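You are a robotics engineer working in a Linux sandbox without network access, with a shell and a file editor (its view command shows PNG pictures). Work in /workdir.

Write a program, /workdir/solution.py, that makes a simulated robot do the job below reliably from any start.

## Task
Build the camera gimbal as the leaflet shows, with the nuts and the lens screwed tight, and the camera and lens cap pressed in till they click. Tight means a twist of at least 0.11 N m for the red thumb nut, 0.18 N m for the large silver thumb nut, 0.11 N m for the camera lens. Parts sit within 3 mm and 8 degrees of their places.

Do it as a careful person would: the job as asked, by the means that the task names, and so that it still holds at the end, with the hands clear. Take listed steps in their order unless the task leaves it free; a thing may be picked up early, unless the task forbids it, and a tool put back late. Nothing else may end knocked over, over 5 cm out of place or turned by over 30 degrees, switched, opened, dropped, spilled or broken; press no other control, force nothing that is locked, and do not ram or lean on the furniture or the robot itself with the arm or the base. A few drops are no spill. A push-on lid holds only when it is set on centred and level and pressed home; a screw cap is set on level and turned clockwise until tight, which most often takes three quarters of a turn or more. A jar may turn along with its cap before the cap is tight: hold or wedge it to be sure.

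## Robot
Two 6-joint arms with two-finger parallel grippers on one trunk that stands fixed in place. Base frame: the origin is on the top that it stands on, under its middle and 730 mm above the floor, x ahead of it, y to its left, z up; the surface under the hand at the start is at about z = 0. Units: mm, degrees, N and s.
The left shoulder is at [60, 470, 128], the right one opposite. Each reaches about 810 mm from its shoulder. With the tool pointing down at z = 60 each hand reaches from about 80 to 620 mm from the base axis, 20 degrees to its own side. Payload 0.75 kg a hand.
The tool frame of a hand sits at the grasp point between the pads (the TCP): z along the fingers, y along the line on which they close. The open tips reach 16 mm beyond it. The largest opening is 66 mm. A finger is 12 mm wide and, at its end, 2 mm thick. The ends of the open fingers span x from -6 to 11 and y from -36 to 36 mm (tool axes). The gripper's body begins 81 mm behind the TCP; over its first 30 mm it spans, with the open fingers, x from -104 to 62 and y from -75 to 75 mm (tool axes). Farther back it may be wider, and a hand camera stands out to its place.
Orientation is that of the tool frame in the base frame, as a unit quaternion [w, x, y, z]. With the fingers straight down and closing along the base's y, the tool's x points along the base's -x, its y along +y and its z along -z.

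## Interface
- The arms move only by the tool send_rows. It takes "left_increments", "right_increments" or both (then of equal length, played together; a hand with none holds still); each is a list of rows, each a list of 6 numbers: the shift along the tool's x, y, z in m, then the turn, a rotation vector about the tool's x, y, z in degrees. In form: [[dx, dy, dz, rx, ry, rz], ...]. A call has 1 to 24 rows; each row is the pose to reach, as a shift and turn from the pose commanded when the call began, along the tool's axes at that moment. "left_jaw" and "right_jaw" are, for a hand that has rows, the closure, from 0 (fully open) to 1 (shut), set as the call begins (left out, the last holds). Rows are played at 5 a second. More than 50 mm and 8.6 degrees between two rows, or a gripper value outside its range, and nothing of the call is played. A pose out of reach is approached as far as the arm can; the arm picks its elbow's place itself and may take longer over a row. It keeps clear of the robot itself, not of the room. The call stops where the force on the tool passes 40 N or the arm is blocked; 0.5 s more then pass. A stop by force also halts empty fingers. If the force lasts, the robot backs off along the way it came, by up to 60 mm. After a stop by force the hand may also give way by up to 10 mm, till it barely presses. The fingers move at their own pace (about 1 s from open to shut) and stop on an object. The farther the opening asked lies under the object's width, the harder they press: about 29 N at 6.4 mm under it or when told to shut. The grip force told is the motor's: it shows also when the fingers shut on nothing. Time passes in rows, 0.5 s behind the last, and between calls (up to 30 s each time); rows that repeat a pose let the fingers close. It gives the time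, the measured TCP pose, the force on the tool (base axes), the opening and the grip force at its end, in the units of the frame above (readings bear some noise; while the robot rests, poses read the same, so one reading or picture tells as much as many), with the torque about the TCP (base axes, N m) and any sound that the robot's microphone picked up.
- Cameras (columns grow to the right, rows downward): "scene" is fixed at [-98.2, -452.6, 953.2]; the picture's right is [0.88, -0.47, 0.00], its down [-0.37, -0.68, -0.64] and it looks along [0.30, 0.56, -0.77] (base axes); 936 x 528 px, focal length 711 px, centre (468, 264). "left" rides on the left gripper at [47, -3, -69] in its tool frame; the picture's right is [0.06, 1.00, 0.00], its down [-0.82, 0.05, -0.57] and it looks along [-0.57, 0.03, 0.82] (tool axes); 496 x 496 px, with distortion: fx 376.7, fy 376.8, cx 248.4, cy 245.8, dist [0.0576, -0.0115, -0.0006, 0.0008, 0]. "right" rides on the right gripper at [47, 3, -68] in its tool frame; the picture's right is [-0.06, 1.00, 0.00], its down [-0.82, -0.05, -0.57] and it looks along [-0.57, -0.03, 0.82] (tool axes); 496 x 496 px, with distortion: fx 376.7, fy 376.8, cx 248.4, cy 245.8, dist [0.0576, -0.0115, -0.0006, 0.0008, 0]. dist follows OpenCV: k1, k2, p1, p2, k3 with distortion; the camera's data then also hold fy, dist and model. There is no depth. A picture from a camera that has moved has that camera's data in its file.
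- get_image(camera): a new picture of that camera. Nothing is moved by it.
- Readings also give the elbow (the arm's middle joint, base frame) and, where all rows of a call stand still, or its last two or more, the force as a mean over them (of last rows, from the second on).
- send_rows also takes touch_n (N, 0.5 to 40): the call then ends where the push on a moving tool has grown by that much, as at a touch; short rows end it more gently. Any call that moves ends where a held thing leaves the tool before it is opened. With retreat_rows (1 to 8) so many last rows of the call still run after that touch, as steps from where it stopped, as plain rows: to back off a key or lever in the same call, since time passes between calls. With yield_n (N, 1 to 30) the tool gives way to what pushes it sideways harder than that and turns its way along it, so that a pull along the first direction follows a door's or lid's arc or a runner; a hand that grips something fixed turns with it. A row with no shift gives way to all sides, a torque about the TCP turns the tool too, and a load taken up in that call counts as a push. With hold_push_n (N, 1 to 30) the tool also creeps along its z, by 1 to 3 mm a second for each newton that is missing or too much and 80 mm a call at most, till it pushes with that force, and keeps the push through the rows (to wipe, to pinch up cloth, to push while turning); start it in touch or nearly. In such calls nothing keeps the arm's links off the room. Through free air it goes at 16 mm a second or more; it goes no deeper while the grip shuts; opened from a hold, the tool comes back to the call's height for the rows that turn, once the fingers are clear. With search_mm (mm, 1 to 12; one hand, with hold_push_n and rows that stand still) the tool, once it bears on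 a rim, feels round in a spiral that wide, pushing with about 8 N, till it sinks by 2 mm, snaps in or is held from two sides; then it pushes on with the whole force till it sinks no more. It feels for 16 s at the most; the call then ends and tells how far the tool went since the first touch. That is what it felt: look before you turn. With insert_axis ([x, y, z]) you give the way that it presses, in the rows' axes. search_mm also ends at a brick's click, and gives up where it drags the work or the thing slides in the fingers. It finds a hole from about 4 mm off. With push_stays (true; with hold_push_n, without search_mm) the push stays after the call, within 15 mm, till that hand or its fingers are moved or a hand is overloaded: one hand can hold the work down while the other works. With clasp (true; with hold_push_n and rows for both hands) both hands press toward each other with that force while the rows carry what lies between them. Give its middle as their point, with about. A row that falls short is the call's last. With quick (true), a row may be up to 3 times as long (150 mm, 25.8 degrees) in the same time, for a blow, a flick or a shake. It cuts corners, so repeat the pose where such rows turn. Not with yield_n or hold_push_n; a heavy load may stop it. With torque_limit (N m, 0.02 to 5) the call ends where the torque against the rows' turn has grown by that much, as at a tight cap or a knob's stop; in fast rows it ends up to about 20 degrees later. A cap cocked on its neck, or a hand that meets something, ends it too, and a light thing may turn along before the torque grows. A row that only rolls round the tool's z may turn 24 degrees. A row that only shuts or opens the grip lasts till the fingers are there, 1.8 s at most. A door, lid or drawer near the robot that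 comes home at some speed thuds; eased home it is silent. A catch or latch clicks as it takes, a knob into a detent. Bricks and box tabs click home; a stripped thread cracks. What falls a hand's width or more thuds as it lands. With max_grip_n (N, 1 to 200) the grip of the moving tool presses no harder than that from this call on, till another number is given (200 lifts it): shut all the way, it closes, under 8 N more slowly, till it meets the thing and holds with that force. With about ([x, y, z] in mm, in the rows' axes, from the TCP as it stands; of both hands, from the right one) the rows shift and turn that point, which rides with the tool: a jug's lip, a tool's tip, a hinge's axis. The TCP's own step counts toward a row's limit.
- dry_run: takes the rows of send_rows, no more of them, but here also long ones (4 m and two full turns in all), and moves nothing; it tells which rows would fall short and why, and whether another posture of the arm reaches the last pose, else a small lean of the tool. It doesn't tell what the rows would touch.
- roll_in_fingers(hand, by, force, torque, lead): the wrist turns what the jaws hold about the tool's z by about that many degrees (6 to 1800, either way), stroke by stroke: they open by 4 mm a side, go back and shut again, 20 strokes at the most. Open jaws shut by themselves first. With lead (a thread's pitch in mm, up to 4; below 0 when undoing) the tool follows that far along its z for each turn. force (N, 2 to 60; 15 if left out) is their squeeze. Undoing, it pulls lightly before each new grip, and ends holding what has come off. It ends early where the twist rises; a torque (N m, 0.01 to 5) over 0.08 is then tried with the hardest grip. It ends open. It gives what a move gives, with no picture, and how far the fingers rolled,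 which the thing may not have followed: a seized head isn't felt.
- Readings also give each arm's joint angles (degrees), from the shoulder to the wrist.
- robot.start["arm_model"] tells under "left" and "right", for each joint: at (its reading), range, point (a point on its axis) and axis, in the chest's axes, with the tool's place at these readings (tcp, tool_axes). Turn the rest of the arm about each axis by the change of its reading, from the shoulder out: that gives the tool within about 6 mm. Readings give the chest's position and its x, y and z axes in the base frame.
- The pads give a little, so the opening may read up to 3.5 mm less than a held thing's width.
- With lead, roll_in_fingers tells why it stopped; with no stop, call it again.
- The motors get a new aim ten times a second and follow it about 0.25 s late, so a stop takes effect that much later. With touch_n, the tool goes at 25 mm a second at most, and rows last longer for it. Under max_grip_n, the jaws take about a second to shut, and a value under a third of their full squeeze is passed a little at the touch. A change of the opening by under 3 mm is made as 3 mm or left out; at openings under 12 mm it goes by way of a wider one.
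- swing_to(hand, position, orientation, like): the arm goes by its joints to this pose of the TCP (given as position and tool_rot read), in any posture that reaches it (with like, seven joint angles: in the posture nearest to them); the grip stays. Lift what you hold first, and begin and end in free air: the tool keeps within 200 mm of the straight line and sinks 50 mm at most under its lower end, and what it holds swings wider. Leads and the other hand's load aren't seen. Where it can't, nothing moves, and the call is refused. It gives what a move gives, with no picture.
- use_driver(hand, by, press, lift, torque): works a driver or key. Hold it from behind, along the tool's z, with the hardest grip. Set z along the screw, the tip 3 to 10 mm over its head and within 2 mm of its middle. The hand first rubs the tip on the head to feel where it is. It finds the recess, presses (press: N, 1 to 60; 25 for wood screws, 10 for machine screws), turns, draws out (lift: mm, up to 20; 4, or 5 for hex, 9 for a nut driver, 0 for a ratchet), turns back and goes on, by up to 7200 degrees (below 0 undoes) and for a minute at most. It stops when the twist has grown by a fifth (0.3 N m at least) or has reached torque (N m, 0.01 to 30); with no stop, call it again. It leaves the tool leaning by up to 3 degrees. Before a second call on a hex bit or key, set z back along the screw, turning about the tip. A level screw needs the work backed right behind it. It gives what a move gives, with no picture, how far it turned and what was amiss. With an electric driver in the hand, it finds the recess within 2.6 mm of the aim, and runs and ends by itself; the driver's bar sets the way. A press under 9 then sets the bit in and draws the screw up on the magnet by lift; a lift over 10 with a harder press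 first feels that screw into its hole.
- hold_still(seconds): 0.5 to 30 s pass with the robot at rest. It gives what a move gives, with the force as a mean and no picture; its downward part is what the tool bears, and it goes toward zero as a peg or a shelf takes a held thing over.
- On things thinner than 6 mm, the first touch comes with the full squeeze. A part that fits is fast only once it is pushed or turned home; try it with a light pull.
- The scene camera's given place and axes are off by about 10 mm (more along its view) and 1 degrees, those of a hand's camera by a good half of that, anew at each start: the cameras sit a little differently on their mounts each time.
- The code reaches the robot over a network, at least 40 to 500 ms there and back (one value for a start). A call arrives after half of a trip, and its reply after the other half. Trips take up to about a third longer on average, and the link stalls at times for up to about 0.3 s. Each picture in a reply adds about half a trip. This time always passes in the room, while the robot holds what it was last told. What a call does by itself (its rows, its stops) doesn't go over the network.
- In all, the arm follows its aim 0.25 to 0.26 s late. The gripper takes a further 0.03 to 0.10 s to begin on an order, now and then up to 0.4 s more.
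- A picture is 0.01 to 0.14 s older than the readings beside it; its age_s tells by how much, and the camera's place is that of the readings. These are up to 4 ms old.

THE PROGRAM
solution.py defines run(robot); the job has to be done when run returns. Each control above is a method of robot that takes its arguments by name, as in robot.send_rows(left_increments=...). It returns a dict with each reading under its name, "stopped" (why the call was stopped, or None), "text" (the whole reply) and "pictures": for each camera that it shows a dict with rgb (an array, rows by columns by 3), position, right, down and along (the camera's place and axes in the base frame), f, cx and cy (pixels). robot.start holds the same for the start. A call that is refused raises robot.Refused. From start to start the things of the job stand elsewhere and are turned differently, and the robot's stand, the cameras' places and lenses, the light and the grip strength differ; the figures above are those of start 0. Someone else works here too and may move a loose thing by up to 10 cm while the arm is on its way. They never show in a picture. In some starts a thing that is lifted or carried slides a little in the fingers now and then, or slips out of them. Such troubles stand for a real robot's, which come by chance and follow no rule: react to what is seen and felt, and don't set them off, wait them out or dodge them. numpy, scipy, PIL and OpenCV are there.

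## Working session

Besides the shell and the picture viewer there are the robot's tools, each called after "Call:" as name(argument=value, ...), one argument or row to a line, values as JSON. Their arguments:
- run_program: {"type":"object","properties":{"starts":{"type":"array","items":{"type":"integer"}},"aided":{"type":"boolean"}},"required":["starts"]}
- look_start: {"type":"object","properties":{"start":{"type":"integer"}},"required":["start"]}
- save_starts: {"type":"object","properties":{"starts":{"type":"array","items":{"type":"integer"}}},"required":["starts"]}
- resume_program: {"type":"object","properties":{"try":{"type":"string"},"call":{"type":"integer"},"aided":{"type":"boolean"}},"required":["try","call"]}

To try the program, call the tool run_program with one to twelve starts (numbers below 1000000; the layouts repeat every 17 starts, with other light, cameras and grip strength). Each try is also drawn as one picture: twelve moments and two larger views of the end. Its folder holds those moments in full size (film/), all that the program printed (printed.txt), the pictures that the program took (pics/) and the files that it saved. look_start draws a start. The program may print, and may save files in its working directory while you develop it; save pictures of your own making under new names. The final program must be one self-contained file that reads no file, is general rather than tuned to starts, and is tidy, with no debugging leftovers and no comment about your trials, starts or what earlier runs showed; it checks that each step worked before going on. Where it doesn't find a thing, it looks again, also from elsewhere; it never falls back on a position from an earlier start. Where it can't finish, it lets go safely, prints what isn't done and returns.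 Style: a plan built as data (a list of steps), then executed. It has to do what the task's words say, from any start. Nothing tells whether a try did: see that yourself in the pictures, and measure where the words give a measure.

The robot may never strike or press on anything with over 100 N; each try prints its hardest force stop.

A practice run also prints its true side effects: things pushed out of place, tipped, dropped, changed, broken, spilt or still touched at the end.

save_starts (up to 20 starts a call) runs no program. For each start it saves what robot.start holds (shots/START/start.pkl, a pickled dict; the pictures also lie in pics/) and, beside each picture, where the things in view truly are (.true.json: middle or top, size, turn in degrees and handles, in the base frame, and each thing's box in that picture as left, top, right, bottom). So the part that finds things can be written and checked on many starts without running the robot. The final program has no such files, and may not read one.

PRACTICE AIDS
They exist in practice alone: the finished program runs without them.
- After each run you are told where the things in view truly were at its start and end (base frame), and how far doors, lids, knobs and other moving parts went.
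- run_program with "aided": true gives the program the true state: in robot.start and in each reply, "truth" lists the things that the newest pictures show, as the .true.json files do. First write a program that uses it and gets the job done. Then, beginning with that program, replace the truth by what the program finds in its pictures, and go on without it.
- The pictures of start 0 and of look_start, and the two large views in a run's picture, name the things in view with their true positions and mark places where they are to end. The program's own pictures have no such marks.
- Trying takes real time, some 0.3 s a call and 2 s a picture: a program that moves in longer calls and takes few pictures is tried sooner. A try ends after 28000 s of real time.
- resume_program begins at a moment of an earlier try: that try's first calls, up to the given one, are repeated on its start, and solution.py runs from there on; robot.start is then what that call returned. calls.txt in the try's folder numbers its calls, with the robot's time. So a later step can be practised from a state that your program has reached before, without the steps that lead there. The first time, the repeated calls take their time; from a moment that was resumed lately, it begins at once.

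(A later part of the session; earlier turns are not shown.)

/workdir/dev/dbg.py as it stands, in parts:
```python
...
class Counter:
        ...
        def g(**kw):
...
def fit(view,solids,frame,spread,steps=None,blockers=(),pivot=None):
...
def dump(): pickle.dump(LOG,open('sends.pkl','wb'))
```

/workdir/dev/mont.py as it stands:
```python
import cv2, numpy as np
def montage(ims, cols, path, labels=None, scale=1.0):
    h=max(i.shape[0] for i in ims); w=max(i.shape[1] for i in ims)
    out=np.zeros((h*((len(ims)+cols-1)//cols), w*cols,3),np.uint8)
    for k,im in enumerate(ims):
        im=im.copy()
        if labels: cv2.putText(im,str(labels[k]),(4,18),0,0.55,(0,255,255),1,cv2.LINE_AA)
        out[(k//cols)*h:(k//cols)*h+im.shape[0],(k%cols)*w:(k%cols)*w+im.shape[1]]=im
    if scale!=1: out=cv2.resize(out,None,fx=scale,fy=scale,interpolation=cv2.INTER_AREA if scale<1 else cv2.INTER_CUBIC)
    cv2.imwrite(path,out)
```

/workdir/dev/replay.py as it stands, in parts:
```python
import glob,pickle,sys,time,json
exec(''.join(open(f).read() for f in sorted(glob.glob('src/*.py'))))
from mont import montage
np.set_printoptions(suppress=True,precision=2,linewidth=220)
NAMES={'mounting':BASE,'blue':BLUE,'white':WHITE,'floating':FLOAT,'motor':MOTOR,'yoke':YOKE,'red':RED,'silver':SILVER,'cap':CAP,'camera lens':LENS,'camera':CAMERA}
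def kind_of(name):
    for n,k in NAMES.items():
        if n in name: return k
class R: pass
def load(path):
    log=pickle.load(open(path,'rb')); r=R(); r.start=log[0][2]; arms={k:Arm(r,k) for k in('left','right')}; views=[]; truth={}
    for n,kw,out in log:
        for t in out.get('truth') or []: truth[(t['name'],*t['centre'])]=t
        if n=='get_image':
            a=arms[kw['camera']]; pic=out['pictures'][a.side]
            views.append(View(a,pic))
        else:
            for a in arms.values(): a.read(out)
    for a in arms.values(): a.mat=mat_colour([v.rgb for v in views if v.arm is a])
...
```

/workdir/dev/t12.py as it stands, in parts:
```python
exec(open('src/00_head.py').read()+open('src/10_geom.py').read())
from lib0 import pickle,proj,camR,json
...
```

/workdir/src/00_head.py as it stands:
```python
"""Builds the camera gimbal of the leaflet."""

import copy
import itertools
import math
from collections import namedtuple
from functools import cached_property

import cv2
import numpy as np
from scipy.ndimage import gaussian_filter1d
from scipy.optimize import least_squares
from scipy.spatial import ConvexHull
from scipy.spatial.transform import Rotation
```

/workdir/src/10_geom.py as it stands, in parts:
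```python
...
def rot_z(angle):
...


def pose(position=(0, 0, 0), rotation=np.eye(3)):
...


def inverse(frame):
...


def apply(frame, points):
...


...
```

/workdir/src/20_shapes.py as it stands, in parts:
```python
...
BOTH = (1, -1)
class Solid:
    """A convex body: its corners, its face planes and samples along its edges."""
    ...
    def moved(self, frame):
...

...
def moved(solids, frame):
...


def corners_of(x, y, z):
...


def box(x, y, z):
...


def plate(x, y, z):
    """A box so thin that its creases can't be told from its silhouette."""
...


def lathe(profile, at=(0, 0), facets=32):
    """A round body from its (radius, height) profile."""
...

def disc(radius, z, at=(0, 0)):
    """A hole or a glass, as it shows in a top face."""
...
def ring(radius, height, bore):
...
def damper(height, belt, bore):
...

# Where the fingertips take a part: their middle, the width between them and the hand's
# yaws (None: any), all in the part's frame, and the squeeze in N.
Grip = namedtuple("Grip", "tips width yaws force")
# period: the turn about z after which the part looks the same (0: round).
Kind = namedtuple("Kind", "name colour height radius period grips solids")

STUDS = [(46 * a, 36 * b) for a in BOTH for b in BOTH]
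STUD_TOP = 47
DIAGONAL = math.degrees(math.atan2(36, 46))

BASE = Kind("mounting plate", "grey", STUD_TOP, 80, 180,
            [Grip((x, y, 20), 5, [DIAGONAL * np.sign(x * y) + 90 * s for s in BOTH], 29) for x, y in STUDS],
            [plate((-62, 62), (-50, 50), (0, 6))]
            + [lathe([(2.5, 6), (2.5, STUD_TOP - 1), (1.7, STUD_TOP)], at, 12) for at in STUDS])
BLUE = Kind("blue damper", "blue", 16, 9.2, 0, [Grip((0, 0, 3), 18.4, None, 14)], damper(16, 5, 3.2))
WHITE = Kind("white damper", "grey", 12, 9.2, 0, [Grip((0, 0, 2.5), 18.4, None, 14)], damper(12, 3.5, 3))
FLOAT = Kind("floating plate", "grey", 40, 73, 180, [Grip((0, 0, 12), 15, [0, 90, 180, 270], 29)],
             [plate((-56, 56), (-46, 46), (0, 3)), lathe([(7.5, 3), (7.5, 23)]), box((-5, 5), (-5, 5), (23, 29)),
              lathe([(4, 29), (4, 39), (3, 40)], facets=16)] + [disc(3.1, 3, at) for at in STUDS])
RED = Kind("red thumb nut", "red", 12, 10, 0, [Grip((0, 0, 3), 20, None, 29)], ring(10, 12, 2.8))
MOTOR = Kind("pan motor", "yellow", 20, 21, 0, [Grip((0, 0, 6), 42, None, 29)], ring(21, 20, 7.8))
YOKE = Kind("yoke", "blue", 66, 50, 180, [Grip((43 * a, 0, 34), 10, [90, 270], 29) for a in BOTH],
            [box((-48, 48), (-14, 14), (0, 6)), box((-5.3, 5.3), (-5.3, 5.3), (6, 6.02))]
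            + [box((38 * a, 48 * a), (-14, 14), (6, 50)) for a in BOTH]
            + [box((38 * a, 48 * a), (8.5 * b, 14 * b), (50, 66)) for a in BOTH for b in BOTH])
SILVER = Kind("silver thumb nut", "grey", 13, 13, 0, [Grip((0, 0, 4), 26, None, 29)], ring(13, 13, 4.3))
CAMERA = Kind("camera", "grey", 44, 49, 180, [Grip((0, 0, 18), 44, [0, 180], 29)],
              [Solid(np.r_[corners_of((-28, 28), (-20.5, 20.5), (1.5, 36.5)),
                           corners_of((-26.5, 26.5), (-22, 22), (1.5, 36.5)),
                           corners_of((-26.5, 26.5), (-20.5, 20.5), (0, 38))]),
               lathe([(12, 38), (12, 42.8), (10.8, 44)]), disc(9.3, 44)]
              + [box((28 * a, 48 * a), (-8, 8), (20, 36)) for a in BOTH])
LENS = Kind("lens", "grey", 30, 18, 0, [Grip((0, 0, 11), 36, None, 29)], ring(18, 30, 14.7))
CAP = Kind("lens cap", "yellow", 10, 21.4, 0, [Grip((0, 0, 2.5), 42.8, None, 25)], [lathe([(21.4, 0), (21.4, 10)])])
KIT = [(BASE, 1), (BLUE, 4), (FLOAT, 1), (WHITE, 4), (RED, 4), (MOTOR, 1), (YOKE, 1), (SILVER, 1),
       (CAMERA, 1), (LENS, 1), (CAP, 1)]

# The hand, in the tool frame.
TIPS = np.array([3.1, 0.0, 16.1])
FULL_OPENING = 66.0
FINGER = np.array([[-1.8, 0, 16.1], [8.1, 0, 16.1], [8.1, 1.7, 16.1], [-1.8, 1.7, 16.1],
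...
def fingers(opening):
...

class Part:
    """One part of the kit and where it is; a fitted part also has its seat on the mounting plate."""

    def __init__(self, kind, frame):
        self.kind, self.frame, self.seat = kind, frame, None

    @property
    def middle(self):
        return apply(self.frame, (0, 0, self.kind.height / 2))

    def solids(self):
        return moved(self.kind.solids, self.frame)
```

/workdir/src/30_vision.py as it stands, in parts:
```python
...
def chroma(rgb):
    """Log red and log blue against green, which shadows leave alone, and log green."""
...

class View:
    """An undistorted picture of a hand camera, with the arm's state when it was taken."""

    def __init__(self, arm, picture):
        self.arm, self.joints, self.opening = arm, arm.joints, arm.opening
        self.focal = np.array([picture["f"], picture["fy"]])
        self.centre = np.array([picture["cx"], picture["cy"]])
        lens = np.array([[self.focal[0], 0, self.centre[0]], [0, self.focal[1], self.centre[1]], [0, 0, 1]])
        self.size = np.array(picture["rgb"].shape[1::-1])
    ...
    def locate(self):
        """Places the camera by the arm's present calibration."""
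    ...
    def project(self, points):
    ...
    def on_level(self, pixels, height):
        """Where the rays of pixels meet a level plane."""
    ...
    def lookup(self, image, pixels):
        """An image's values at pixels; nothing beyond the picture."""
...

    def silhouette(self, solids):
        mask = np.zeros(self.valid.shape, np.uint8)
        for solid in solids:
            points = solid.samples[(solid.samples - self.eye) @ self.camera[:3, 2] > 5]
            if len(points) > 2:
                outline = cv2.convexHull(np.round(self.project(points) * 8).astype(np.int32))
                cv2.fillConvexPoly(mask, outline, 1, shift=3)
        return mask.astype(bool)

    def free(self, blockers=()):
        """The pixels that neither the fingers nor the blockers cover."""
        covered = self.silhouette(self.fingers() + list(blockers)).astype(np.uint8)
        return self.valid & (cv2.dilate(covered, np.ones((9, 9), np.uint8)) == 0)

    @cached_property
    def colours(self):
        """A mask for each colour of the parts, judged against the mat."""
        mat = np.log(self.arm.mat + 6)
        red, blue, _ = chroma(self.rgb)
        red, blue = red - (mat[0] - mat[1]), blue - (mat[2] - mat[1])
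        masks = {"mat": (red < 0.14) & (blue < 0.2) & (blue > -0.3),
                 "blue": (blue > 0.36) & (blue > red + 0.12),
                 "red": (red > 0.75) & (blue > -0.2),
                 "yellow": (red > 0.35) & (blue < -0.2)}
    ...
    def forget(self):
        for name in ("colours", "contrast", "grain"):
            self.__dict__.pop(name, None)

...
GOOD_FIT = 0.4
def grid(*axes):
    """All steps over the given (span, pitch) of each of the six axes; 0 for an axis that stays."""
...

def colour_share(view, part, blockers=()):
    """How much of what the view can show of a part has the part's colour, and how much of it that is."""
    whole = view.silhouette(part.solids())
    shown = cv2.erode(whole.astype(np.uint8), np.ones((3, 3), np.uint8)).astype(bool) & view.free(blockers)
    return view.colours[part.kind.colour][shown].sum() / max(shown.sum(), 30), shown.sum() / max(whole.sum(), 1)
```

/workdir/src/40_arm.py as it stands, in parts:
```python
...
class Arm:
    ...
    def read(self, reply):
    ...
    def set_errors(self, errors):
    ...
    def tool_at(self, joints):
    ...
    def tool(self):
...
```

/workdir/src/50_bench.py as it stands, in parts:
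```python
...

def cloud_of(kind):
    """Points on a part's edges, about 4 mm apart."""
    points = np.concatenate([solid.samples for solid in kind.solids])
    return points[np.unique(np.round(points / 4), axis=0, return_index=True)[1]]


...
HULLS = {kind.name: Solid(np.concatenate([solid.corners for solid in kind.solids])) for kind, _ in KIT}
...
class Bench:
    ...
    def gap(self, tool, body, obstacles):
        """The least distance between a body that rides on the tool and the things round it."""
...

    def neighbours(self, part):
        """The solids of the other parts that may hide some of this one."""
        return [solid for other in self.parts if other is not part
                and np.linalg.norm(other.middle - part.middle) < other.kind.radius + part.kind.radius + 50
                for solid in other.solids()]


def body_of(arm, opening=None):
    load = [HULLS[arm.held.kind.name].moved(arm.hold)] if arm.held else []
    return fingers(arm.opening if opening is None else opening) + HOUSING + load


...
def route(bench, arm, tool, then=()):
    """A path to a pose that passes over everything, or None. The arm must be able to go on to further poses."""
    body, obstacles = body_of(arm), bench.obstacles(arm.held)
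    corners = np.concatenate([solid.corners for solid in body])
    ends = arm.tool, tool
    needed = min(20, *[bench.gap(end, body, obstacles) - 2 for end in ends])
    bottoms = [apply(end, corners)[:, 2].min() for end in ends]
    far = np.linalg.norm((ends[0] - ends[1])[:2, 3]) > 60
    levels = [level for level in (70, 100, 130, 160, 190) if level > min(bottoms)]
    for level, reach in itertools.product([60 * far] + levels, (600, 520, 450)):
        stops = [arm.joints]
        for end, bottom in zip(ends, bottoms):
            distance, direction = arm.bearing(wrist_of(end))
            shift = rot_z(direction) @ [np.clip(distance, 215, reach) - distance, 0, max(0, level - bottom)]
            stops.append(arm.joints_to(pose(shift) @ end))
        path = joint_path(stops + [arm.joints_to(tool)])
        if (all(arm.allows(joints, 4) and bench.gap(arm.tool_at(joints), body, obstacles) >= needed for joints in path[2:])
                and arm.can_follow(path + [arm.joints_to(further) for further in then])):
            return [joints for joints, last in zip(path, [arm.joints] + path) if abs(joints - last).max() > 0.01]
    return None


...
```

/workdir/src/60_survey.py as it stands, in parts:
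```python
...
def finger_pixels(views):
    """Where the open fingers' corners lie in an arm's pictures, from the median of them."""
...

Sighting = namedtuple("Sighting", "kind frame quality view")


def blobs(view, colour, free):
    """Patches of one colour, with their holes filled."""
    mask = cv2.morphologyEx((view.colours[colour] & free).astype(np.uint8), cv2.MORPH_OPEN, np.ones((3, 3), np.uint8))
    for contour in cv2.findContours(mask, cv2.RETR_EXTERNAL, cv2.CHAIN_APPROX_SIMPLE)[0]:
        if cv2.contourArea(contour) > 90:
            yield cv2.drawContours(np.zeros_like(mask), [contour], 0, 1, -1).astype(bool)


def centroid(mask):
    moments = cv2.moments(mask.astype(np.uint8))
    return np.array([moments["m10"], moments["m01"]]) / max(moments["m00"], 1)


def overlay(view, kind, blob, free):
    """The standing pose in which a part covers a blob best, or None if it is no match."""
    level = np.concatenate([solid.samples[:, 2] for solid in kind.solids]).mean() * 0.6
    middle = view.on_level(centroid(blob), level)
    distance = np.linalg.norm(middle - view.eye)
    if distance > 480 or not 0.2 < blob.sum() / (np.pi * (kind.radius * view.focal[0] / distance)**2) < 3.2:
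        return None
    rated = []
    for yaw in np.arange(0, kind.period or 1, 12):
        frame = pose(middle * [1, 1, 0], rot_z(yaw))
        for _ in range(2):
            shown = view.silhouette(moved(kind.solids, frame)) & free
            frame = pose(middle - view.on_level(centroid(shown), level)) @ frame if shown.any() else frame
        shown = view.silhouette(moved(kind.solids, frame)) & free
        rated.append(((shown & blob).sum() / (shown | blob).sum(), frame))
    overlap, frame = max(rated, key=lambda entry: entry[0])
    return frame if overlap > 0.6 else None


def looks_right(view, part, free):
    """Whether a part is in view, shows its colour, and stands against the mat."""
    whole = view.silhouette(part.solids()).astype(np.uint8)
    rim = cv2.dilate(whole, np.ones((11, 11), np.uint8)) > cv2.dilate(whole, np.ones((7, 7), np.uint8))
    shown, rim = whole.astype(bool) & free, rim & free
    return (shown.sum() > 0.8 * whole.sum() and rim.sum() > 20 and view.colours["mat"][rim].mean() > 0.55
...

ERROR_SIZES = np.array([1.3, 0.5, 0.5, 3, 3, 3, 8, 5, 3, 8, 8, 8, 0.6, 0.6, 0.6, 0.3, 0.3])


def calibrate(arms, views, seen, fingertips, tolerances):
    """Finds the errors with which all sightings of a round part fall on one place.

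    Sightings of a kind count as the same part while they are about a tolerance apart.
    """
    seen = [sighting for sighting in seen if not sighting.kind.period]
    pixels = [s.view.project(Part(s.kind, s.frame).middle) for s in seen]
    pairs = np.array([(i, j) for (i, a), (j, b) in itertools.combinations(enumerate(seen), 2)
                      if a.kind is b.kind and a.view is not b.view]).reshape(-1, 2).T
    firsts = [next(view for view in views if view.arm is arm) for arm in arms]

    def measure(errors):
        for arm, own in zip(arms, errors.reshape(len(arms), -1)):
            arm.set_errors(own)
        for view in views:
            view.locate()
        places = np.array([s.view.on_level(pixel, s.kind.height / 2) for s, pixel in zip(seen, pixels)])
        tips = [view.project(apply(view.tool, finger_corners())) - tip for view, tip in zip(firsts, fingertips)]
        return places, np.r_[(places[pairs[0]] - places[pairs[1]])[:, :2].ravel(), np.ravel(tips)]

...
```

View /workdir/view/a.png

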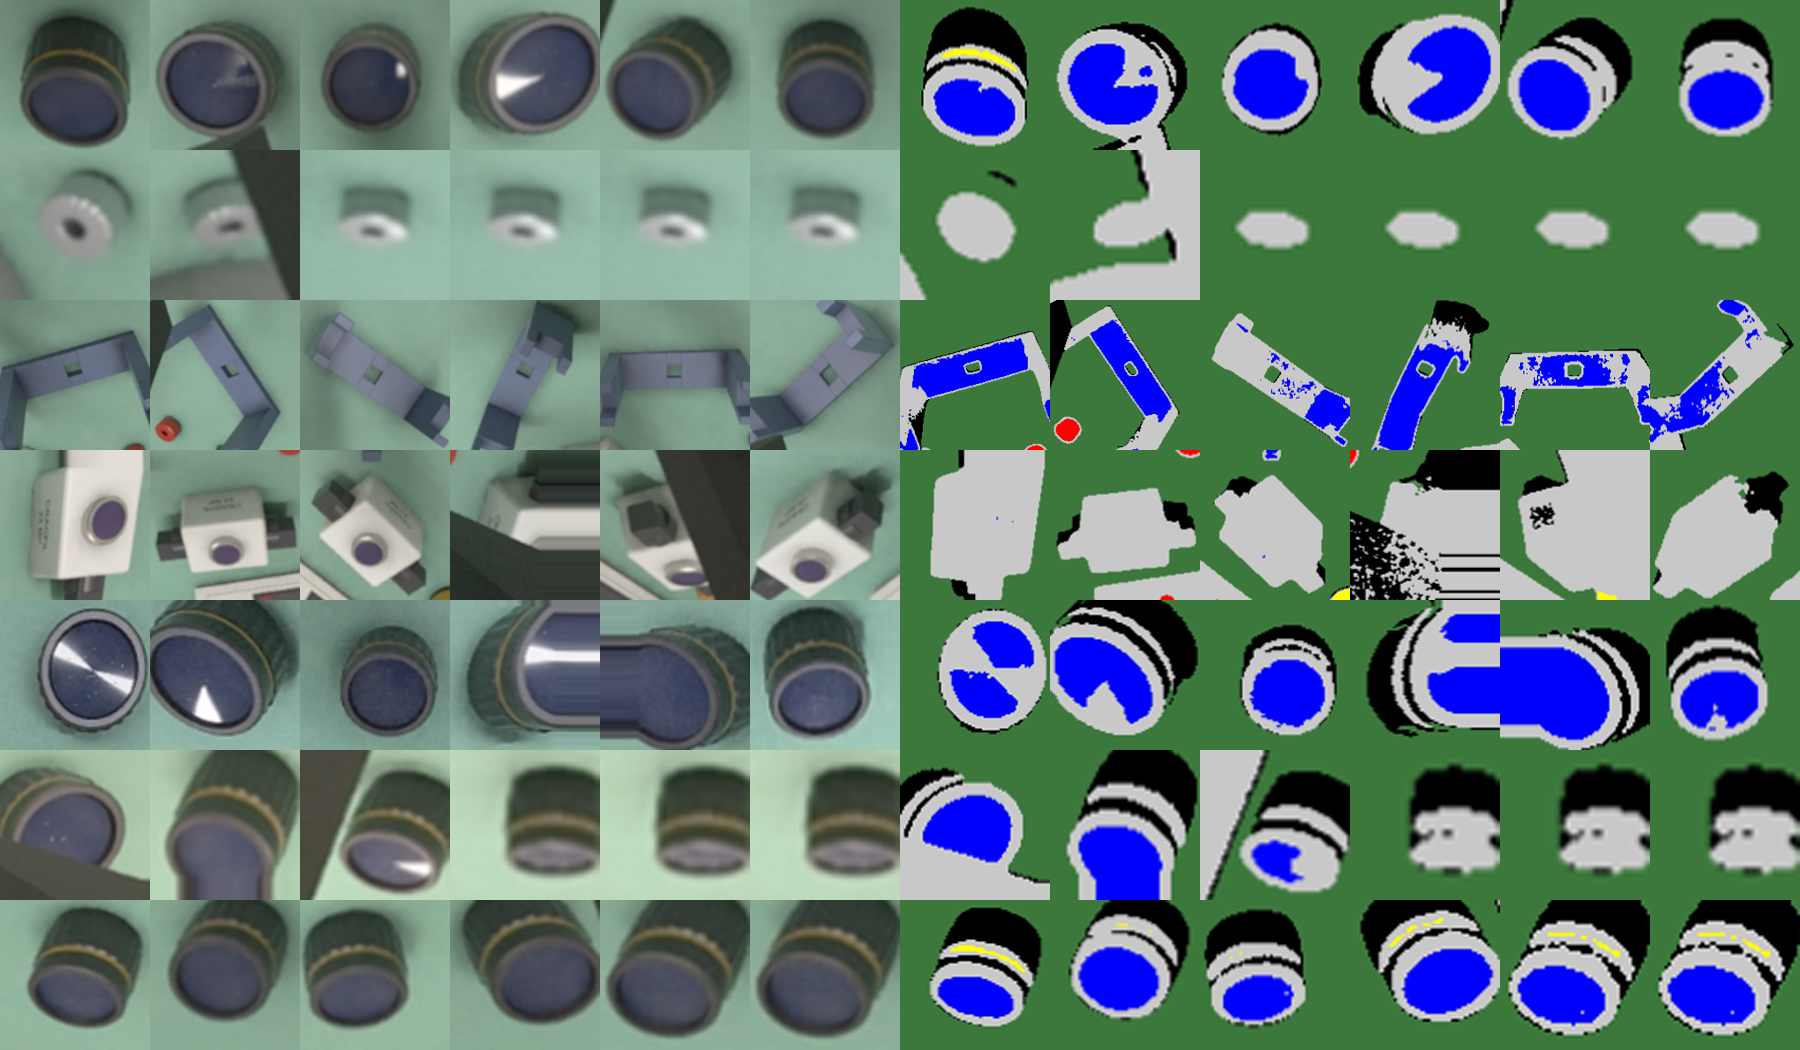

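```bash
cd /workdir; cat > dev/t25.py <<'EOF'
exec(open('dev/replay.py').read())
cv2.setNumThreads(1)
EX={0:[(LENS,228,-116,0),(SILVER,63,-73,0),(CAMERA,462,-90,86),(CAP,437,-244,0)]}
S={k.name:[] for k,_ in KIT}
for s in range(9):
    arms,views,truth=load(f'runs/012_start{s}/log.pkl'); D=pickle.load(open(f'dev/obs{s}.pkl','rb'))
    for a in arms: a.set_errors(np.r_[D['err'][a.side],0,0][:17])
    parts=[Part(kind_of(t['name']),pose((*t['centre'][:2],0),rot_z(t['yaw']))) for t in truth]
    print(s,len(parts),[k.name for k,n in KIT if sum(p.kind is k for p in parts)<n])
    for v in views:
        v.locate(); r,b,g=chroma(v.rgb); m=np.log(v.arm.mat+6); r=r-(m[0]-m[1]); b=b-(m[2]-m[1]); free=v.free()
        hue=v.colours['mat']; g=g-np.median(g[hue&free]); th=~hue|(g<-.8)
        for p in parts:
            if np.linalg.norm(p.middle-v.eye)>420 or not v.lookup(free,v.project(p.middle)): continue
            sil=v.silhouette(p.solids()); sh=sil&free
            if sh.sum()<.8*sil.sum() or (sh&th).sum()<30: continue
            S[p.kind.name].append([np.mean(c[sh&th]) for c in (r,b,g)]+[th[sh].mean()])
        v.forget()
for k,x in S.items():
    if x: print('%-18s'%k,len(x),*[np.percentile(np.array(x)[:,i],[2,15,50,85,98]) for i in range(4)])
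EOF
python3 dev/t25.py
```

```text
0 16 ['silver thumb nut', 'camera', 'lens', 'lens cap']
1 16 ['silver thumb nut', 'camera', 'lens', 'lens cap']
2 17 ['camera', 'lens', 'lens cap']
3 17 ['camera', 'lens', 'lens cap']
4 16 ['silver thumb nut', 'camera', 'lens', 'lens cap']
5 16 ['silver thumb nut', 'camera', 'lens', 'lens cap']
6 16 ['silver thumb nut', 'camera', 'lens', 'lens cap']
7 16 ['silver thumb nut', 'camera', 'lens', 'lens cap']
8 17 ['camera', 'lens', 'lens cap']
mounting plate     95 [0.23 0.25 0.26 0.27 0.29] [0.15 0.16 0.18 0.19 0.2 ] [-1.01 -0.94 -0.82 -0.5  -0.03] [0.83 0.87 0.92 0.96 0.98]
blue damper        233 [-0.43 -0.39 -0.35 -0.31 -0.27] [0.55 0.59 0.62 0.65 0.67] [-1.15 -0.91 -0.73 -0.57 -0.45] [0.37 0.72 0.83 0.94 0.98]
floating plate     54 [0.27 0.28 0.3  0.31 0.32] [0.13 0.14 0.16 0.17 0.17] [-1.09 -0.98 -0.82 -0.69 -0.46] [0.88 0.91 0.94 0.97 1.  ]
white damper       226 [0.24 0.26 0.28 0.3  0.31] [0.03 0.05 0.07 0.08 0.09] [-0.48 -0.24 -0.03  0.11  0.23] [0.44 0.61 0.78 0.89 0.96]
red thumb nut      223 [0.82 0.98 1.06 1.13 1.18] [-0.05 -0.04 -0.01  0.03  0.06] [-1.39 -1.19 -1.02 -0.72 -0.39] [0.46 0.69 0.83 0.93 0.98]
pan motor          54 [0.25 0.42 0.49 0.54 0.58] [-0.75 -0.74 -0.7  -0.51 -0.01] [-0.67 -0.51 -0.4  -0.06  0.14] [0.7  0.8  0.87 0.93 0.97]
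yoke               48 [0.04 0.07 0.12 0.19 0.24] [0.28 0.29 0.33 0.35 0.36] [-0.92 -0.86 -0.77 -0.54 -0.18] [0.65 0.72 0.83 0.88 0.9 ]
silver thumb nut   17 [0.24 0.24 0.26 0.26 0.28] [0.13 0.13 0.13 0.15 0.18] [-0.18 -0.16 -0.1   0.02  0.29] [0.52 0.56 0.68 0.75 0.81]
```

```bash
cd /workdir; cp -r src dev/src_ctx3; python3 - <<'EOF'
import re
s=open('src/20_shapes.py').read()
a=s.index('# Where the fingertips take a part'); b=s.index('# The hand, in the tool frame.')
s=s[:a]+'''# Where the fingertips take a part: their middle, the width between them and the hand's
# yaws (None: any), all in the part's frame, and the squeeze in N.
Grip = namedtuple("Grip", "tips width yaws force")


class Kind:
    """A kind of part, standing on its foot at the origin.

    tint is its mean colour against the mat's, period the turn about z after which it looks the
    same (0: round), and face what of it stands out from the mat, if the rest is a mirror.
    """

    def __init__(self, name, tint, period, grips, solids, face=None):
        self.name, self.tint, self.period, self.grips, self.solids = name, tint, period, grips, solids
        self.face = face or solids
        self.hull = Solid(np.concatenate([solid.corners for solid in solids]))
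        self.height, self.radius = self.hull.corners[:, 2].max(), np.hypot(*self.hull.corners[:, :2].T).max()
        points = np.concatenate([solid.samples for solid in solids])
        self.cloud = points[np.unique(np.round(points / 4), axis=0, return_index=True)[1]]

    def joined(self, other, seat):
        return Kind("gimbal", None, 360, self.grips, self.solids + moved(other.solids, seat))


STUDS = [(46 * a, 36 * b) for a in BOTH for b in BOTH]
DIAGONAL = math.degrees(math.atan2(36, 46))


def stud(at, foot):
    return lathe([(2.5, foot), (2.5, 46.4), (2, 47)], at, 12)


BASE = Kind("mounting plate", (0.26, 0.18, -0.7), 180,
            [Grip((x, y, 20), 5, [DIAGONAL * np.sign(x * y) + 90 * s for s in BOTH], 29) for x, y in STUDS],
            [plate((-62, 62), (-50, 50), (0, 6))] + [stud(at, 6) for at in STUDS])
BLUE = Kind("blue damper", (-0.35, 0.62, -0.75), 0, [Grip((0, 0, 3), 18.4, None, 14)], damper(16, 5, 3.2))
WHITE = Kind("white damper", (0.28, 0.07, 0), 0, [Grip((0, 0, 2.5), 18.4, None, 14)], damper(12, 3.5, 3))
FLOAT = Kind("floating plate", (0.3, 0.16, -0.8), 180, [Grip((0, 0, 12), 15, [90, 270], 29)],
             [plate((-56, 56), (-46, 46), (0, 3)), lathe([(7.5, 3), (7.5, 23)]), box((-5, 5), (-5, 5), (23, 29)),
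              lathe([(4, 29), (4, 39), (3, 40)], facets=16)] + [disc(3.1, 3, at) for at in STUDS])
RED = Kind("red thumb nut", (1.05, 0, -0.95), 0, [Grip((0, 0, 2.5), 20, None, 29)], ring(10, 12, 2.8))
MOTOR = Kind("pan motor", (0.5, -0.7, -0.35), 0, [Grip((0, 0, 6), 42, None, 29)], ring(21, 20, 7.8))
YOKE = Kind("yoke", (0.12, 0.33, -0.75), 180, [Grip((43 * a, 0, 34), 10, [90, 270], 29) for a in BOTH],
            [box((-48, 48), (-14, 14), (0, 6)), box((-5.3, 5.3), (-5.3, 5.3), (6, 6.02))]
            + [box((38 * a, 48 * a), (-14, 14), (6, 50)) for a in BOTH]
            + [box((38 * a, 48 * a), (8.5 * b, 14 * b), (50, 66)) for a in BOTH for b in BOTH])
SILVER = Kind("silver thumb nut", (0.26, 0.13, -0.05), 0, [Grip((0, 0, 2.5), 26, None, 29)], ring(13, 13, 4.3),
              [lathe([(13, 10), (13, 13)])])
CAMERA = Kind("camera", (0.26, 0.1, -0.3), 180, [Grip((0, 0, 18), 44, [0, 180], 29)],
              [Solid(np.r_[corners_of((-28, 28), (-20.5, 20.5), (1.5, 36.5)),
                           corners_of((-26.5, 26.5), (-22, 22), (1.5, 36.5)),
                           corners_of((-26.5, 26.5), (-20.5, 20.5), (0, 38))]),
               lathe([(12, 38), (12, 42.8), (10.8, 44)]), disc(9.3, 44)]
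              + [box((28 * a, 48 * a), (-8, 8), (20, 36)) for a in BOTH])
LENS = Kind("lens", (0.18, 0.24, -1.2), 0, [Grip((0, 0, 11), 36, None, 29)], ring(18, 30, 14.7))
CAP = Kind("lens cap", (0.9, -0.75, -0.1), 0, [Grip((0, 0, 2.5), 42.8, None, 25)], [lathe([(21.4, 0), (21.4, 10)])])
KIT = {BASE: 1, BLUE: 4, FLOAT: 1, WHITE: 4, RED: 4, MOTOR: 1, YOKE: 1, SILVER: 1, CAMERA: 1, LENS: 1, CAP: 1}

'''+s[b:]
a=s.index('class Part:')
s=s[:a]+'''class Part:
    """A part and where it is."""

    def __init__(self, kind, frame):
        self.kind, self.frame = kind, frame

    @property
    def middle(self):
        return apply(self.frame, (0, 0, self.kind.height / 2))

    def solids(self):
        return moved(self.kind.solids, self.frame)
'''
open('src/20_shapes.py','w').write(s)

s=open('src/30_vision.py').read()
a=s.index('    def silhouette(self, solids):'); b=s.index('    @cached_property\n    def contrast')
s=s[:a]+'''    def silhouette(self, solids, frame=np.eye(4)):
        mask = np.zeros(self.valid.shape, np.uint8)
        for solid in solids:
            points = apply(frame, solid.samples)
            points = points[(points - self.eye) @ self.camera[:3, 2] > 5]
            if len(points) > 2:
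                outline = cv2.convexHull(np.round(self.project(points) * 8).astype(np.int32))
                cv2.fillConvexPoly(mask, outline, 1, shift=3)
        return mask.astype(bool)

    def free(self, blockers=()):
        """The pixels that neither the fingers nor the blockers cover."""
        return self.valid & ~grown(self.silhouette(self.fingers() + list(blockers)), 4)

    @cached_property
    def tints(self):
        """The picture's chroma against the mat's."""
        mat = np.log(self.arm.mat + 6)
        red, blue, green = chroma(self.rgb)
        return np.dstack([red - (mat[0] - mat[1]), blue - (mat[2] - mat[1]), green - mat[1]]).astype(np.float32)

    @cached_property
    def bare(self):
        """The pixels that show the mat."""
        red, blue, green = np.moveaxis(self.tints, 2, 0)
        bare = (red < 0.14) & (blue < 0.2) & (blue > -0.3)
        lit = bare & (green > -0.8)
        return bare & (green > (np.median(green[lit]) if lit.any() else 0) - 0.8)

'''+s[b:]
s=s.replace('("colours", "contrast", "grain")','("tints", "contrast", "grain")')
s=s.replace('''class View:''','''def grown(mask, reach):
    return cv2.dilate(mask.astype(np.uint8), np.ones((2 * reach + 1,) * 2, np.uint8)) > 0


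class View:''')
s=s[:s.index('\n\ndef colour_share')]
open('src/30_vision.py','w').write(s)
EOF
tail -5 src/30_vision.py
```

```text
    """Where the picture shows solids that are expected at frame."""
    blockers = view.fingers() + list(blockers)
    found = align(view, lambda motion: view.outline(moved(solids, motion @ frame), blockers),
                  frame if pivot is None else pivot, np.array(spread, float), steps)
    return found._replace(frame=found.frame @ frame)
```

```bash
cd /workdir; python3 - <<'EOF'
s=open('src/60_survey.py').read()
a=s.index('Sighting = namedtuple'); b=s.index('ERROR_SIZES')
s=s[:a]+'''Sighting = namedtuple("Sighting", "kind frame quality view")


def blobs(view, free):
    """The patches that aren't mat, with their holes filled."""
    mask = cv2.morphologyEx((free & ~view.bare).astype(np.uint8), cv2.MORPH_OPEN, np.ones((3, 3), np.uint8))
    for contour in cv2.findContours(mask, cv2.RETR_EXTERNAL, cv2.CHAIN_APPROX_SIMPLE)[0]:
        if cv2.contourArea(contour) > 90:
            yield cv2.drawContours(np.zeros_like(mask), [contour], 0, 1, -1).astype(bool)


def centroid(mask):
    moments = cv2.moments(mask.astype(np.uint8))
    return np.array([moments["m10"], moments["m01"]]) / max(moments["m00"], 1)


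def off_colour(view, kind, mask):
    """How far the things in a mask are from a kind's colour; up to 1 is a match."""
    if kind.tint is None:
        return 0.0
    return np.linalg.norm((view.tints[mask & ~view.bare].mean(axis=0) - kind.tint) / [0.3, 0.22, 1.4])


def overlay(view, kind, blob, free):
    """The standing pose in which a part covers a blob best, and how well."""
    level = np.concatenate([solid.samples[:, 2] for solid in kind.face]).mean() * 0.6
    middle = view.on_level(centroid(blob), level)
    distance = np.linalg.norm(middle - view.eye)
    rated = [(0, None)]
    if distance < 480 and 0.2 < blob.sum() / (np.pi * (kind.radius * view.focal[0] / distance)**2) < 3.2:
        for yaw in np.arange(0, kind.period or 1, 12):
            frame = pose(middle * [1, 1, 0], rot_z(yaw))
            for _ in range(2):
                shown = view.silhouette(kind.face, frame) & free
                frame = pose(middle - view.on_level(centroid(shown), level)) @ frame if shown.any() else frame
            shown = view.silhouette(kind.face, frame) & free
            rated.append((np.count_nonzero(shown & blob) / np.count_nonzero(shown | blob), frame))
    return max(rated, key=lambda entry: entry[0])


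def cover(view, part, free):
    """How much of a part's place a view shows, and how much of that is taken by something."""
    if not view.lookup(view.valid, view.project(part.middle)):
        return 0.0, 0.0
    whole = view.silhouette(part.kind.face, part.frame)
    shown = whole & free
    return shown.sum() / max(whole.sum(), 1), (shown & ~view.bare).sum() / max(shown.sum(), 1)


def stands_out(view, part, free):
    """Whether a part is well in view, fills its outline and has mat round it."""
    shown, taken = cover(view, part, free)
    whole = view.silhouette(part.kind.solids, part.frame)
    rim = grown(whole, 5) & ~grown(whole, 3) & free
    return shown > 0.7 and taken > 0.65 and rim.sum() > 20 and view.bare[rim].mean() > 0.7


def sightings(view, kinds, unsure=0.0, blockers=()):
    """The parts of these kinds that a view shows; unsure is the doubt in its height."""
    found, free = [], view.free(blockers)
    for blob in blobs(view, free):
        rivals = []
        for kind in kinds:
            strange = off_colour(view, kind, blob)
            overlap, frame = overlay(view, kind, blob, free) if strange < 1 else (0, None)
            if overlap > 0.6:
                pitch, turned = np.linalg.norm(frame[:3, 3] - view.eye) / 150, kind.period > 0
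                steps = grid((3 * pitch, pitch), (3 * pitch, pitch), 0, 0, 0, (9, 1.5) if turned else 0)
                best = fit(view, kind.solids, frame, (20, 20, unsure, 0, 0, 20 * turned), steps, blockers)
                if best.quality > GOOD_FIT and stands_out(view, Part(kind, best.frame), free):
                    rivals.append(Sighting(kind, best.frame, best.quality * overlap * (1 - 0.3 * strange), view))
        found += sorted(rivals, key=lambda sighting: sighting.quality)[-1:]
    view.forget()
    return found


def is_gone(view, part, free):
    shown, taken = cover(view, part, free)
    return shown > 0.6 and taken < 0.3


def take_stock(bench, views, seen):
    """Enters the best attested of the sighted parts, as far as they are missing."""
    frees, rated = [view.free() for view in views], []
    for sighting in seen:
        mates = [other for other in seen if other.kind is sighting.kind
                 and np.linalg.norm((other.frame - sighting.frame)[:3, 3]) < 10]
        nearness = [other.quality / np.linalg.norm(other.frame[:3, 3] - other.view.eye) for other in mates]
        if mates[np.argmax(nearness)] is sighting:
            part = Part(sighting.kind, sighting.frame)
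            denials = sum(is_gone(view, part, free) for view, free in zip(views, frees))
            rated.append((sum(other.quality for other in mates) - denials, part))
    for support, part in sorted(rated, key=lambda entry: -entry[0]):
        if support > 0 and part.kind in bench.missing and not any(part.overlaps(other) for other in bench.parts):
            bench.add(part)


'''+s[b:]
s=s.replace('def calibrate(arms, views, seen, fingertips, tolerances):','def calibrate(arms, views, seen, fingertips, tolerances, touches=()):')
s=s.replace('''    Sightings of a kind count as the same part while they are about a tolerance apart.
''','''    Sightings of a kind count as the same part while they are about a tolerance apart. touches
    are arms with joint angles at which their fingertips lay on the table.
''')
s=s.replace('''        return places, np.r_[(places[pairs[0]] - places[pairs[1]])[:, :2].ravel(), np.ravel(tips)]''','''        heights = [4 * apply(arm.tool_at(joints), TIPS)[2] for arm, joints in touches]
        return places, np.r_[(places[pairs[0]] - places[pairs[1]])[:, :2].ravel(), np.ravel(tips), heights]''')
open('src/60_survey.py','w').write(s)

s=open('src/20_shapes.py').read()
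s+='''
    def overlaps(self, other):
        return any(a.kind.hull.distance(apply(inverse(a.frame), [b.middle * [1, 1, 0.2]]))[0] < 3
                   for a, b in ((self, other), (other, self)))
'''
open('src/20_shapes.py','w').write(s)

s=open('src/50_bench.py').read()
a=s.index('def cloud_of'); b=s.index('    def neighbours')
s=s[:a]+'''CELL = 6.0
CELLS = np.stack(np.meshgrid(np.arange(0, 750, CELL), np.arange(-690, 690, CELL), [0.0], indexing="ij"), axis=-1)[:, :, 0]
POLE = lathe([(58, 0), (58, 420)], facets=16)


def cell_of(points):
    index = np.round((np.asarray(points)[..., :2] - CELLS[0, 0, :2]) / CELL).astype(int)
    return tuple(np.moveaxis(index.clip(0, np.array(CELLS.shape[:2]) - 1), -1, 0))


def footprint(part):
    """The cells under a part."""
    corners = np.array(cell_of(apply(part.frame, part.kind.hull.corners))[::-1], np.int32).T
    return cv2.fillConvexPoly(np.zeros(CELLS.shape[:2], np.uint8), cv2.convexHull(corners), 1) > 0


class Bench:
    """What stands on the table: the parts that are found, the kinds of those that aren't, and other things."""

    def __init__(self):
        self.parts, self.missing = [], [kind for kind, count in KIT.items() for _ in range(count)]
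        self.open_mat = np.zeros(CELLS.shape[:2], bool)
        self.clutter = np.zeros((0, 3))

    def add(self, part):
        self.missing.remove(part.kind)
        self.parts.append(part)
        self.clutter = self.clutter[~grown(footprint(part), 3)[cell_of(self.clutter)]]

    def lose(self, part):
        self.parts.remove(part)
        self.missing.append(part.kind)

    def chart(self, views, stands):
        """Maps where the mat is free and what else stands on it."""
        levels = np.arange(0, 300, 12.0)
        voxels = CELLS[:, :, None] + levels[:, None] * [0, 0, 1]
        carved, taken = np.zeros(voxels.shape[:3], bool), np.zeros_like(self.open_mat)
        known = [solid for part in self.parts for solid in part.solids()]
        for view in views:
            pixels, free = view.project(voxels), view.free(known)
            near = np.linalg.norm(CELLS - view.eye, axis=2) < 2.3 * view.eye[2]
            carved |= view.lookup(free & ~grown(~view.bare, 1), pixels) & (voxels[..., 2] < view.eye[2] - 20)
            taken |= view.lookup(free & ~view.bare, pixels[:, :, 0]) & near
        under_parts = np.any([grown(footprint(part), 3) for part in self.parts], axis=0)
        under_arms = np.any([np.linalg.norm((CELLS - stand)[..., :2], axis=2) < 135 for stand in stands], axis=0)
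        taken &= ~(carved[..., 0] | under_parts | under_arms) & (CELLS[..., 0] > 70)
        self.open_mat = (carved[..., 0] | under_parts) & ~under_arms
        # Space that is only ever seen against a thing can't be carved; things rise no steeper than a leaning board.
        run = np.zeros(taken.shape)
        for row in range(1, len(run)):
            run[row] = (run[row - 1] + CELL) * taken[row]
        filled = taken[..., None] & ~carved & (levels < 30 + 2.2 * run[..., None])
        self.clutter = voxels[filled & ~binary_erosion(filled, border_value=1)]

    def room(self, *ignored):
        """For each cell, how far the mat round it is free."""
        free = self.open_mat.copy()
        for part in self.parts:
            free &= part in ignored or ~footprint(part)
        return CELL * distance_transform_edt(free)

    def obstacles(self, *ignored):
        return np.concatenate([apply(part.frame, part.kind.cloud) for part in self.parts if part not in ignored]
                              + [POLE.samples[::2], self.clutter])

'''+s[b:]
s=s.replace('''def body_of(arm, opening=None):
    load = [HULLS[arm.held.kind.name].moved(arm.hold)] if arm.held else []''','''def clearance(tool, body, obstacles):
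    """The least distance between a body that rides on the tool and the things round it."""
    near = apply(inverse(tool), obstacles[(abs(obstacles - tool[:3, 3]) < 230).all(axis=1)])
    return min(solid.distance(near).min(initial=99) for solid in body)


def body_of(arm, opening=None):
    load = [arm.held.kind.hull.moved(arm.hold)] if arm.held else []''').replace('bench.gap(','clearance(')
open('src/50_bench.py','w').write(s)
s=open('src/00_head.py').read().replace('import gaussian_filter1d','import binary_erosion, distance_transform_edt, gaussian_filter1d'); open('src/00_head.py','w').write(s)
s=open('src/70_handling.py').read().replace('bench.gap(','clearance('); open('src/70_handling.py','w').write(s)
EOF
cat > dev/t26.py <<'EOF'
exec(open('dev/replay.py').read())
cv2.setNumThreads(1)
for s in sys.argv[1:]:
    t0=time.process_time()
    arms,views,truth=load(f'runs/012_start{s}/log.pkl')
    tips=[finger_pixels([v for v in views if v.arm is a]) for a in arms]
    for v in views: v.locate()
    seen=[x for v in views for x in sightings(v,[BLUE,WHITE,RED,MOTOR,CAP],10)]; t1=time.process_time()
    calibrate(arms,views,seen,tips,np.geomspace(30,1,14)); t2=time.process_time()
    seen=[x for v in views for x in sightings(v,KIT)]; t3=time.process_time()
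    bench=Bench(); take_stock(bench,views,seen); t4=time.process_time(); bench.chart(views,[a.shoulder for a in arms]); t5=time.process_time()
    print(s,'times',np.diff([t0,t1,t2,t3,t4,t5]).round(0),'missing',[k.name for k in bench.missing],'clutter',len(bench.clutter))
    out=[]
    for p in bench.parts:
        near=[x for x in seen if np.linalg.norm((x.frame-p.frame)[:3,3])<10]; T=[t for t in truth if kind_of(t['name']) is p.kind]
        e=min([np.linalg.norm(p.frame[:2,3]-t['centre'][:2]) for t in T],default=-1)
        out.append('%s %d/%d e%.0f'%(p.kind.name[:5],sum(x.kind is p.kind for x in near),len(near),e))
    print('  ','; '.join(out)); print('   strays',[(x.kind.name[:6],*x.frame[:2,3].round().astype(int).tolist(),round(float(x.quality),2)) for x in seen if not any(np.linalg.norm((x.frame-p.frame)[:3,3])<10 for p in bench.parts)])
    H=np.zeros(CELLS.shape[:2]); np.maximum.at(H,cell_of(bench.clutter),bench.clutter[:,2]+12)
    im=cv2.applyColorMap((H*255/300).astype(np.uint8),cv2.COLORMAP_JET); im[H==0]=0; im[bench.open_mat]=(60,110,60)
    for p in bench.parts: im[footprint(p)]=255
    cv2.imwrite(f'view/map{s}.png',cv2.resize(im[::-1,::-1],None,fx=2.8,fy=2.8,interpolation=cv2.INTER_NEAREST))
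    pickle.dump(dict(parts=[(p.kind.name,p.frame) for p in bench.parts],open_mat=bench.open_mat,clutter=bench.clutter,err=[a.errors for a in arms]),open(f'dev/bench{s}.pkl','wb'))
EOF
(python3 dev/t26.py 0 1 2 3 4 > /tmp/a.txt 2>&1 &  python3 dev/t26.py 5 6 7 8 > /tmp/b.txt 2>&1; wait); cat /tmp/a.txt /tmp/b.txt
```

```text
0 times [ 7.  3. 21.  0.  2.] missing [] clutter 11173
   blue  15/15 e1; blue  13/13 e1; white 12/12 e2; red t 11/11 e1; red t 11/11 e1; blue  10/10 e1; blue  9/9 e2; lens 9/9 e-1; mount 10/10 e1; white 7/7 e2; yoke 8/8 e2; red t 5/5 e1; pan m 4/4 e1; camer 5/5 e-1; white 4/4 e2; float 5/5 e3; red t 4/4 e2; lens  3/3 e-1; white 1/1 e1; silve 1/1 e-1
   strays [('silver', 258, -390, 0.49), ('red th', 444, -324, 0.25)]
1 times [ 7.  3. 26.  0.  2.] missing [] clutter 12556
   mount 15/15 e3; blue  13/13 e4; white 11/11 e3; red t 11/11 e2; camer 11/11 e-1; red t 10/10 e3; blue  9/9 e3; red t 9/9 e3; blue  8/8 e3; silve 9/9 e-1; red t 6/6 e3; lens 6/6 e-1; float 7/7 e3; blue  5/5 e4; yoke 6/6 e3; white 4/4 e4; pan m 3/3 e2; white 3/3 e4; white 3/3 e4; lens  1/1 e-1
   strays []
2 times [ 6.  2. 22.  0.  2.] missing ['lens cap'] clutter 13207
   blue  11/11 e4; pan m 9/9 e3; mount 12/12 e4; blue  8/8 e4; silve 8/8 e3; lens 8/8 e-1; white 7/7 e4; white 7/7 e4; white 6/6 e4; white 5/5 e4; float 7/7 e4; red t 5/5 e4; blue  4/4 e4; blue  4/4 e4; red t 4/4 e4; camer 4/4 e-1; red t 3/3 e4; red t 3/3 e4; yoke 2/2 e3
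   strays [('silver', 265, 41, 0.31), ('mounti', 545, 197, 0.35), ('yoke', 127, -251, 0.28)]
3 times [ 7.  3. 23.  0.  2.] missing ['lens cap'] clutter 12045
   mount 18/18 e3; blue  12/12 e3; red t 11/11 e2; blue  10/10 e3; white 10/10 e3; red t 10/10 e3; blue  9/9 e2; pan m 8/8 e3; red t 8/8 e2; lens 8/9 e-1; red t 6/6 e3; blue  5/5 e3; yoke 7/7 e2; silve 5/5 e4; white 4/4 e2; white 4/4 e2; float 4/4 e3; camer 4/4 e-1; white 2/2 e2
   strays [('silver', 256, -435, 0.35), ('silver', 345, -278, 0.28)]
4 times [ 7.  3. 24.  0.  2.] missing [] clutter 12715
   blue  15/15 e3; mount 15/15 e3; blue  11/11 e2; white 11/11 e3; float 11/11 e4; silve 8/8 e-1; white 8/8 e3; white 8/8 e3; yoke 9/9 e3; white 7/7 e3; red t 6/6 e3; red t 5/5 e2; lens  5/5 e-1; blue  4/4 e2; red t 4/4 e3; lens 4/4 e-1; camer 4/4 e-1; red t 4/4 e1; blue  3/3 e2; pan m 2/2 e2
   strays [('yoke', 350, 179, 0.28), ('mounti', 291, -587, 0.41)]
5 times [ 7.  2. 22.  0.  3.] missing ['lens cap'] clutter 13967
   camer 12/12 e-1; white 11/11 e4; red t 11/11 e4; mount 12/12 e3; silve 10/10 e-1; red t 10/10 e5; blue  8/8 e5; blue  6/6 e3; white 6/6 e4; white 5/5 e5; blue  5/5 e3; pan m 4/4 e4; float 5/5 e5; white 4/4 e4; red t 3/3 e3; yoke 3/3 e5; blue  2/2 e4; red t 2/2 e4; lens 2/2 e-1
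   strays [('mounti', 521, 177, 0.4), ('mounti', 288, -589, 0.38), ('mounti', 519, -140, 0.29), ('lens', 492, -289, 0.24), ('silver', 209, -439, 0.46)]
6 times [ 7.  3. 27.  0.  3.] missing ['lens cap'] clutter 13002
   white 12/12 e9; red t 12/12 e10; white 11/11 e7; red t 11/11 e8; white 10/10 e7; mount 13/13 e8; pan m 9/9 e8; float 11/11 e9; silve 8/8 e-1; red t 8/8 e7; red t 7/7 e10; camer 8/8 e-1; blue  6/6 e11; blue  6/6 e9; blue  6/6 e9; blue  4/4 e10; white 3/3 e10; lens 3/3 e-1; yoke 3/3 e6
   strays [('mounti', 578, -42, 0.28)]
7 times [ 6.  3. 24.  0.  2.] missing [] clutter 13719
   red t 15/15 e5; mount 15/15 e5; white 12/12 e5; blue  11/11 e5; silve 9/9 e-1; white 8/8 e5; white 8/8 e5; blue  7/7 e5; blue  7/7 e5; lens 8/9 e-1; camer 8/8 e-1; float 8/8 e5; white 6/6 e5; lens  4/4 e-1; pan m 3/3 e5; blue  3/3 e5; red t 3/3 e6; red t 3/3 e5; red t 3/3 e5; yoke 4/4 e7
   strays [('mounti', 541, -28, 0.32), ('camera', 504, 194, 0.34), ('mounti', 282, -585, 0.35)]
8 times [ 7.  3. 22.  0.  2.] missing [] clutter 12368
   blue  15/15 e4; pan m 13/13 e3; red t 13/13 e2; white 13/13 e2; red t 11/11 e3; mount 11/11 e3; white 9/9 e3; white 9/9 e3; red t 8/8 e2; blue  7/7 e3; yoke 9/9 e4; blue  6/6 e4; camer 6/6 e-1; white 5/5 e3; lens  5/5 e-1; lens 5/5 e-1; float 5/5 e3; blue  4/4 e3; silve 4/4 e4; red t 3/3 e4
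   strays [('floati', 471, 217, 0.36)]
```

```bash
cd /workdir; cat > dev/t27.py <<'EOF'
exec(open('dev/replay.py').read())
K={k.name:k for k in KIT}; S={k:[] for k in K}
for s in range(9):
    arms,views,truth=load(f'runs/012_start{s}/log.pkl'); D=pickle.load(open(f'dev/bench{s}.pkl','rb'))
    for a,e in zip(arms,D['err']): a.set_errors(e)
    for v in views:
        v.locate(); free=v.free()
        for n,f in D['parts']:
            p=Part(K[n],f)
            if np.linalg.norm(p.middle-v.eye)<450 and stands_out(v,p,free): S[n].append(v.tints[v.silhouette(p.kind.face,f)&free&~v.bare].mean(0))
        v.forget()
for k,x in S.items(): print('%-18s'%k,len(x),*[np.percentile(np.array(x)[:,i],[1,15,50,85,99]) for i in range(3)])
EOF
python3 dev/t27.py; python3 - <<'EOF'
import sys; sys.path.insert(0,'dev')
import cv2
from mont import montage
montage([cv2.imread(f'view/map{s}.png') for s in range(9)],3,'view/a.png',list(range(9)))
EOF
```

```text
mounting plate     115 [0.22 0.25 0.26 0.27 0.29] [0.15 0.16 0.17 0.18 0.19] [-1.11 -0.96 -0.79 -0.53 -0.11]
blue damper        268 [-0.43 -0.38 -0.35 -0.32 -0.27] [0.53 0.58 0.61 0.64 0.68] [-1.08 -0.87 -0.73 -0.63 -0.51]
floating plate     63 [0.27 0.28 0.3  0.31 0.32] [0.13 0.14 0.16 0.16 0.17] [-1.37 -1.15 -0.95 -0.78 -0.48]
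white damper       245 [0.23 0.26 0.28 0.3  0.31] [0.04 0.06 0.07 0.08 0.09] [-0.42 -0.17 -0.02  0.08  0.19]
red thumb nut      254 [0.78 0.95 1.03 1.1  1.17] [-0.06 -0.04 -0.01  0.03  0.06] [-1.51 -1.23 -1.   -0.73 -0.41]
pan motor          59 [0.24 0.42 0.49 0.51 0.56] [-0.75 -0.72 -0.69 -0.53 -0.  ] [-0.71 -0.53 -0.42 -0.08  0.15]
yoke               56 [0.03 0.07 0.12 0.19 0.25] [0.28 0.29 0.33 0.35 0.36] [-0.99 -0.88 -0.75 -0.58 -0.26]
silver thumb nut   63 [0.23 0.24 0.26 0.27 0.29] [0.12 0.13 0.14 0.15 0.17] [-0.38 -0.21 -0.09  0.09  0.29]
camera             62 [0.19 0.25 0.28 0.31 0.33] [0.04 0.1  0.12 0.15 0.17] [-0.49 -0.34 -0.25 -0.14 -0.03]
lens               51 [0.11 0.15 0.17 0.22 0.25] [0.05 0.12 0.17 0.26 0.31] [-1.44 -1.27 -1.16 -1.02 -0.74]
lens cap           31 [0.72 0.79 0.83 0.86 0.87] [-0.7  -0.66 -0.6  -0.45 -0.29] [-0.56 -0.43 -0.33 -0.23 -0.07]
```

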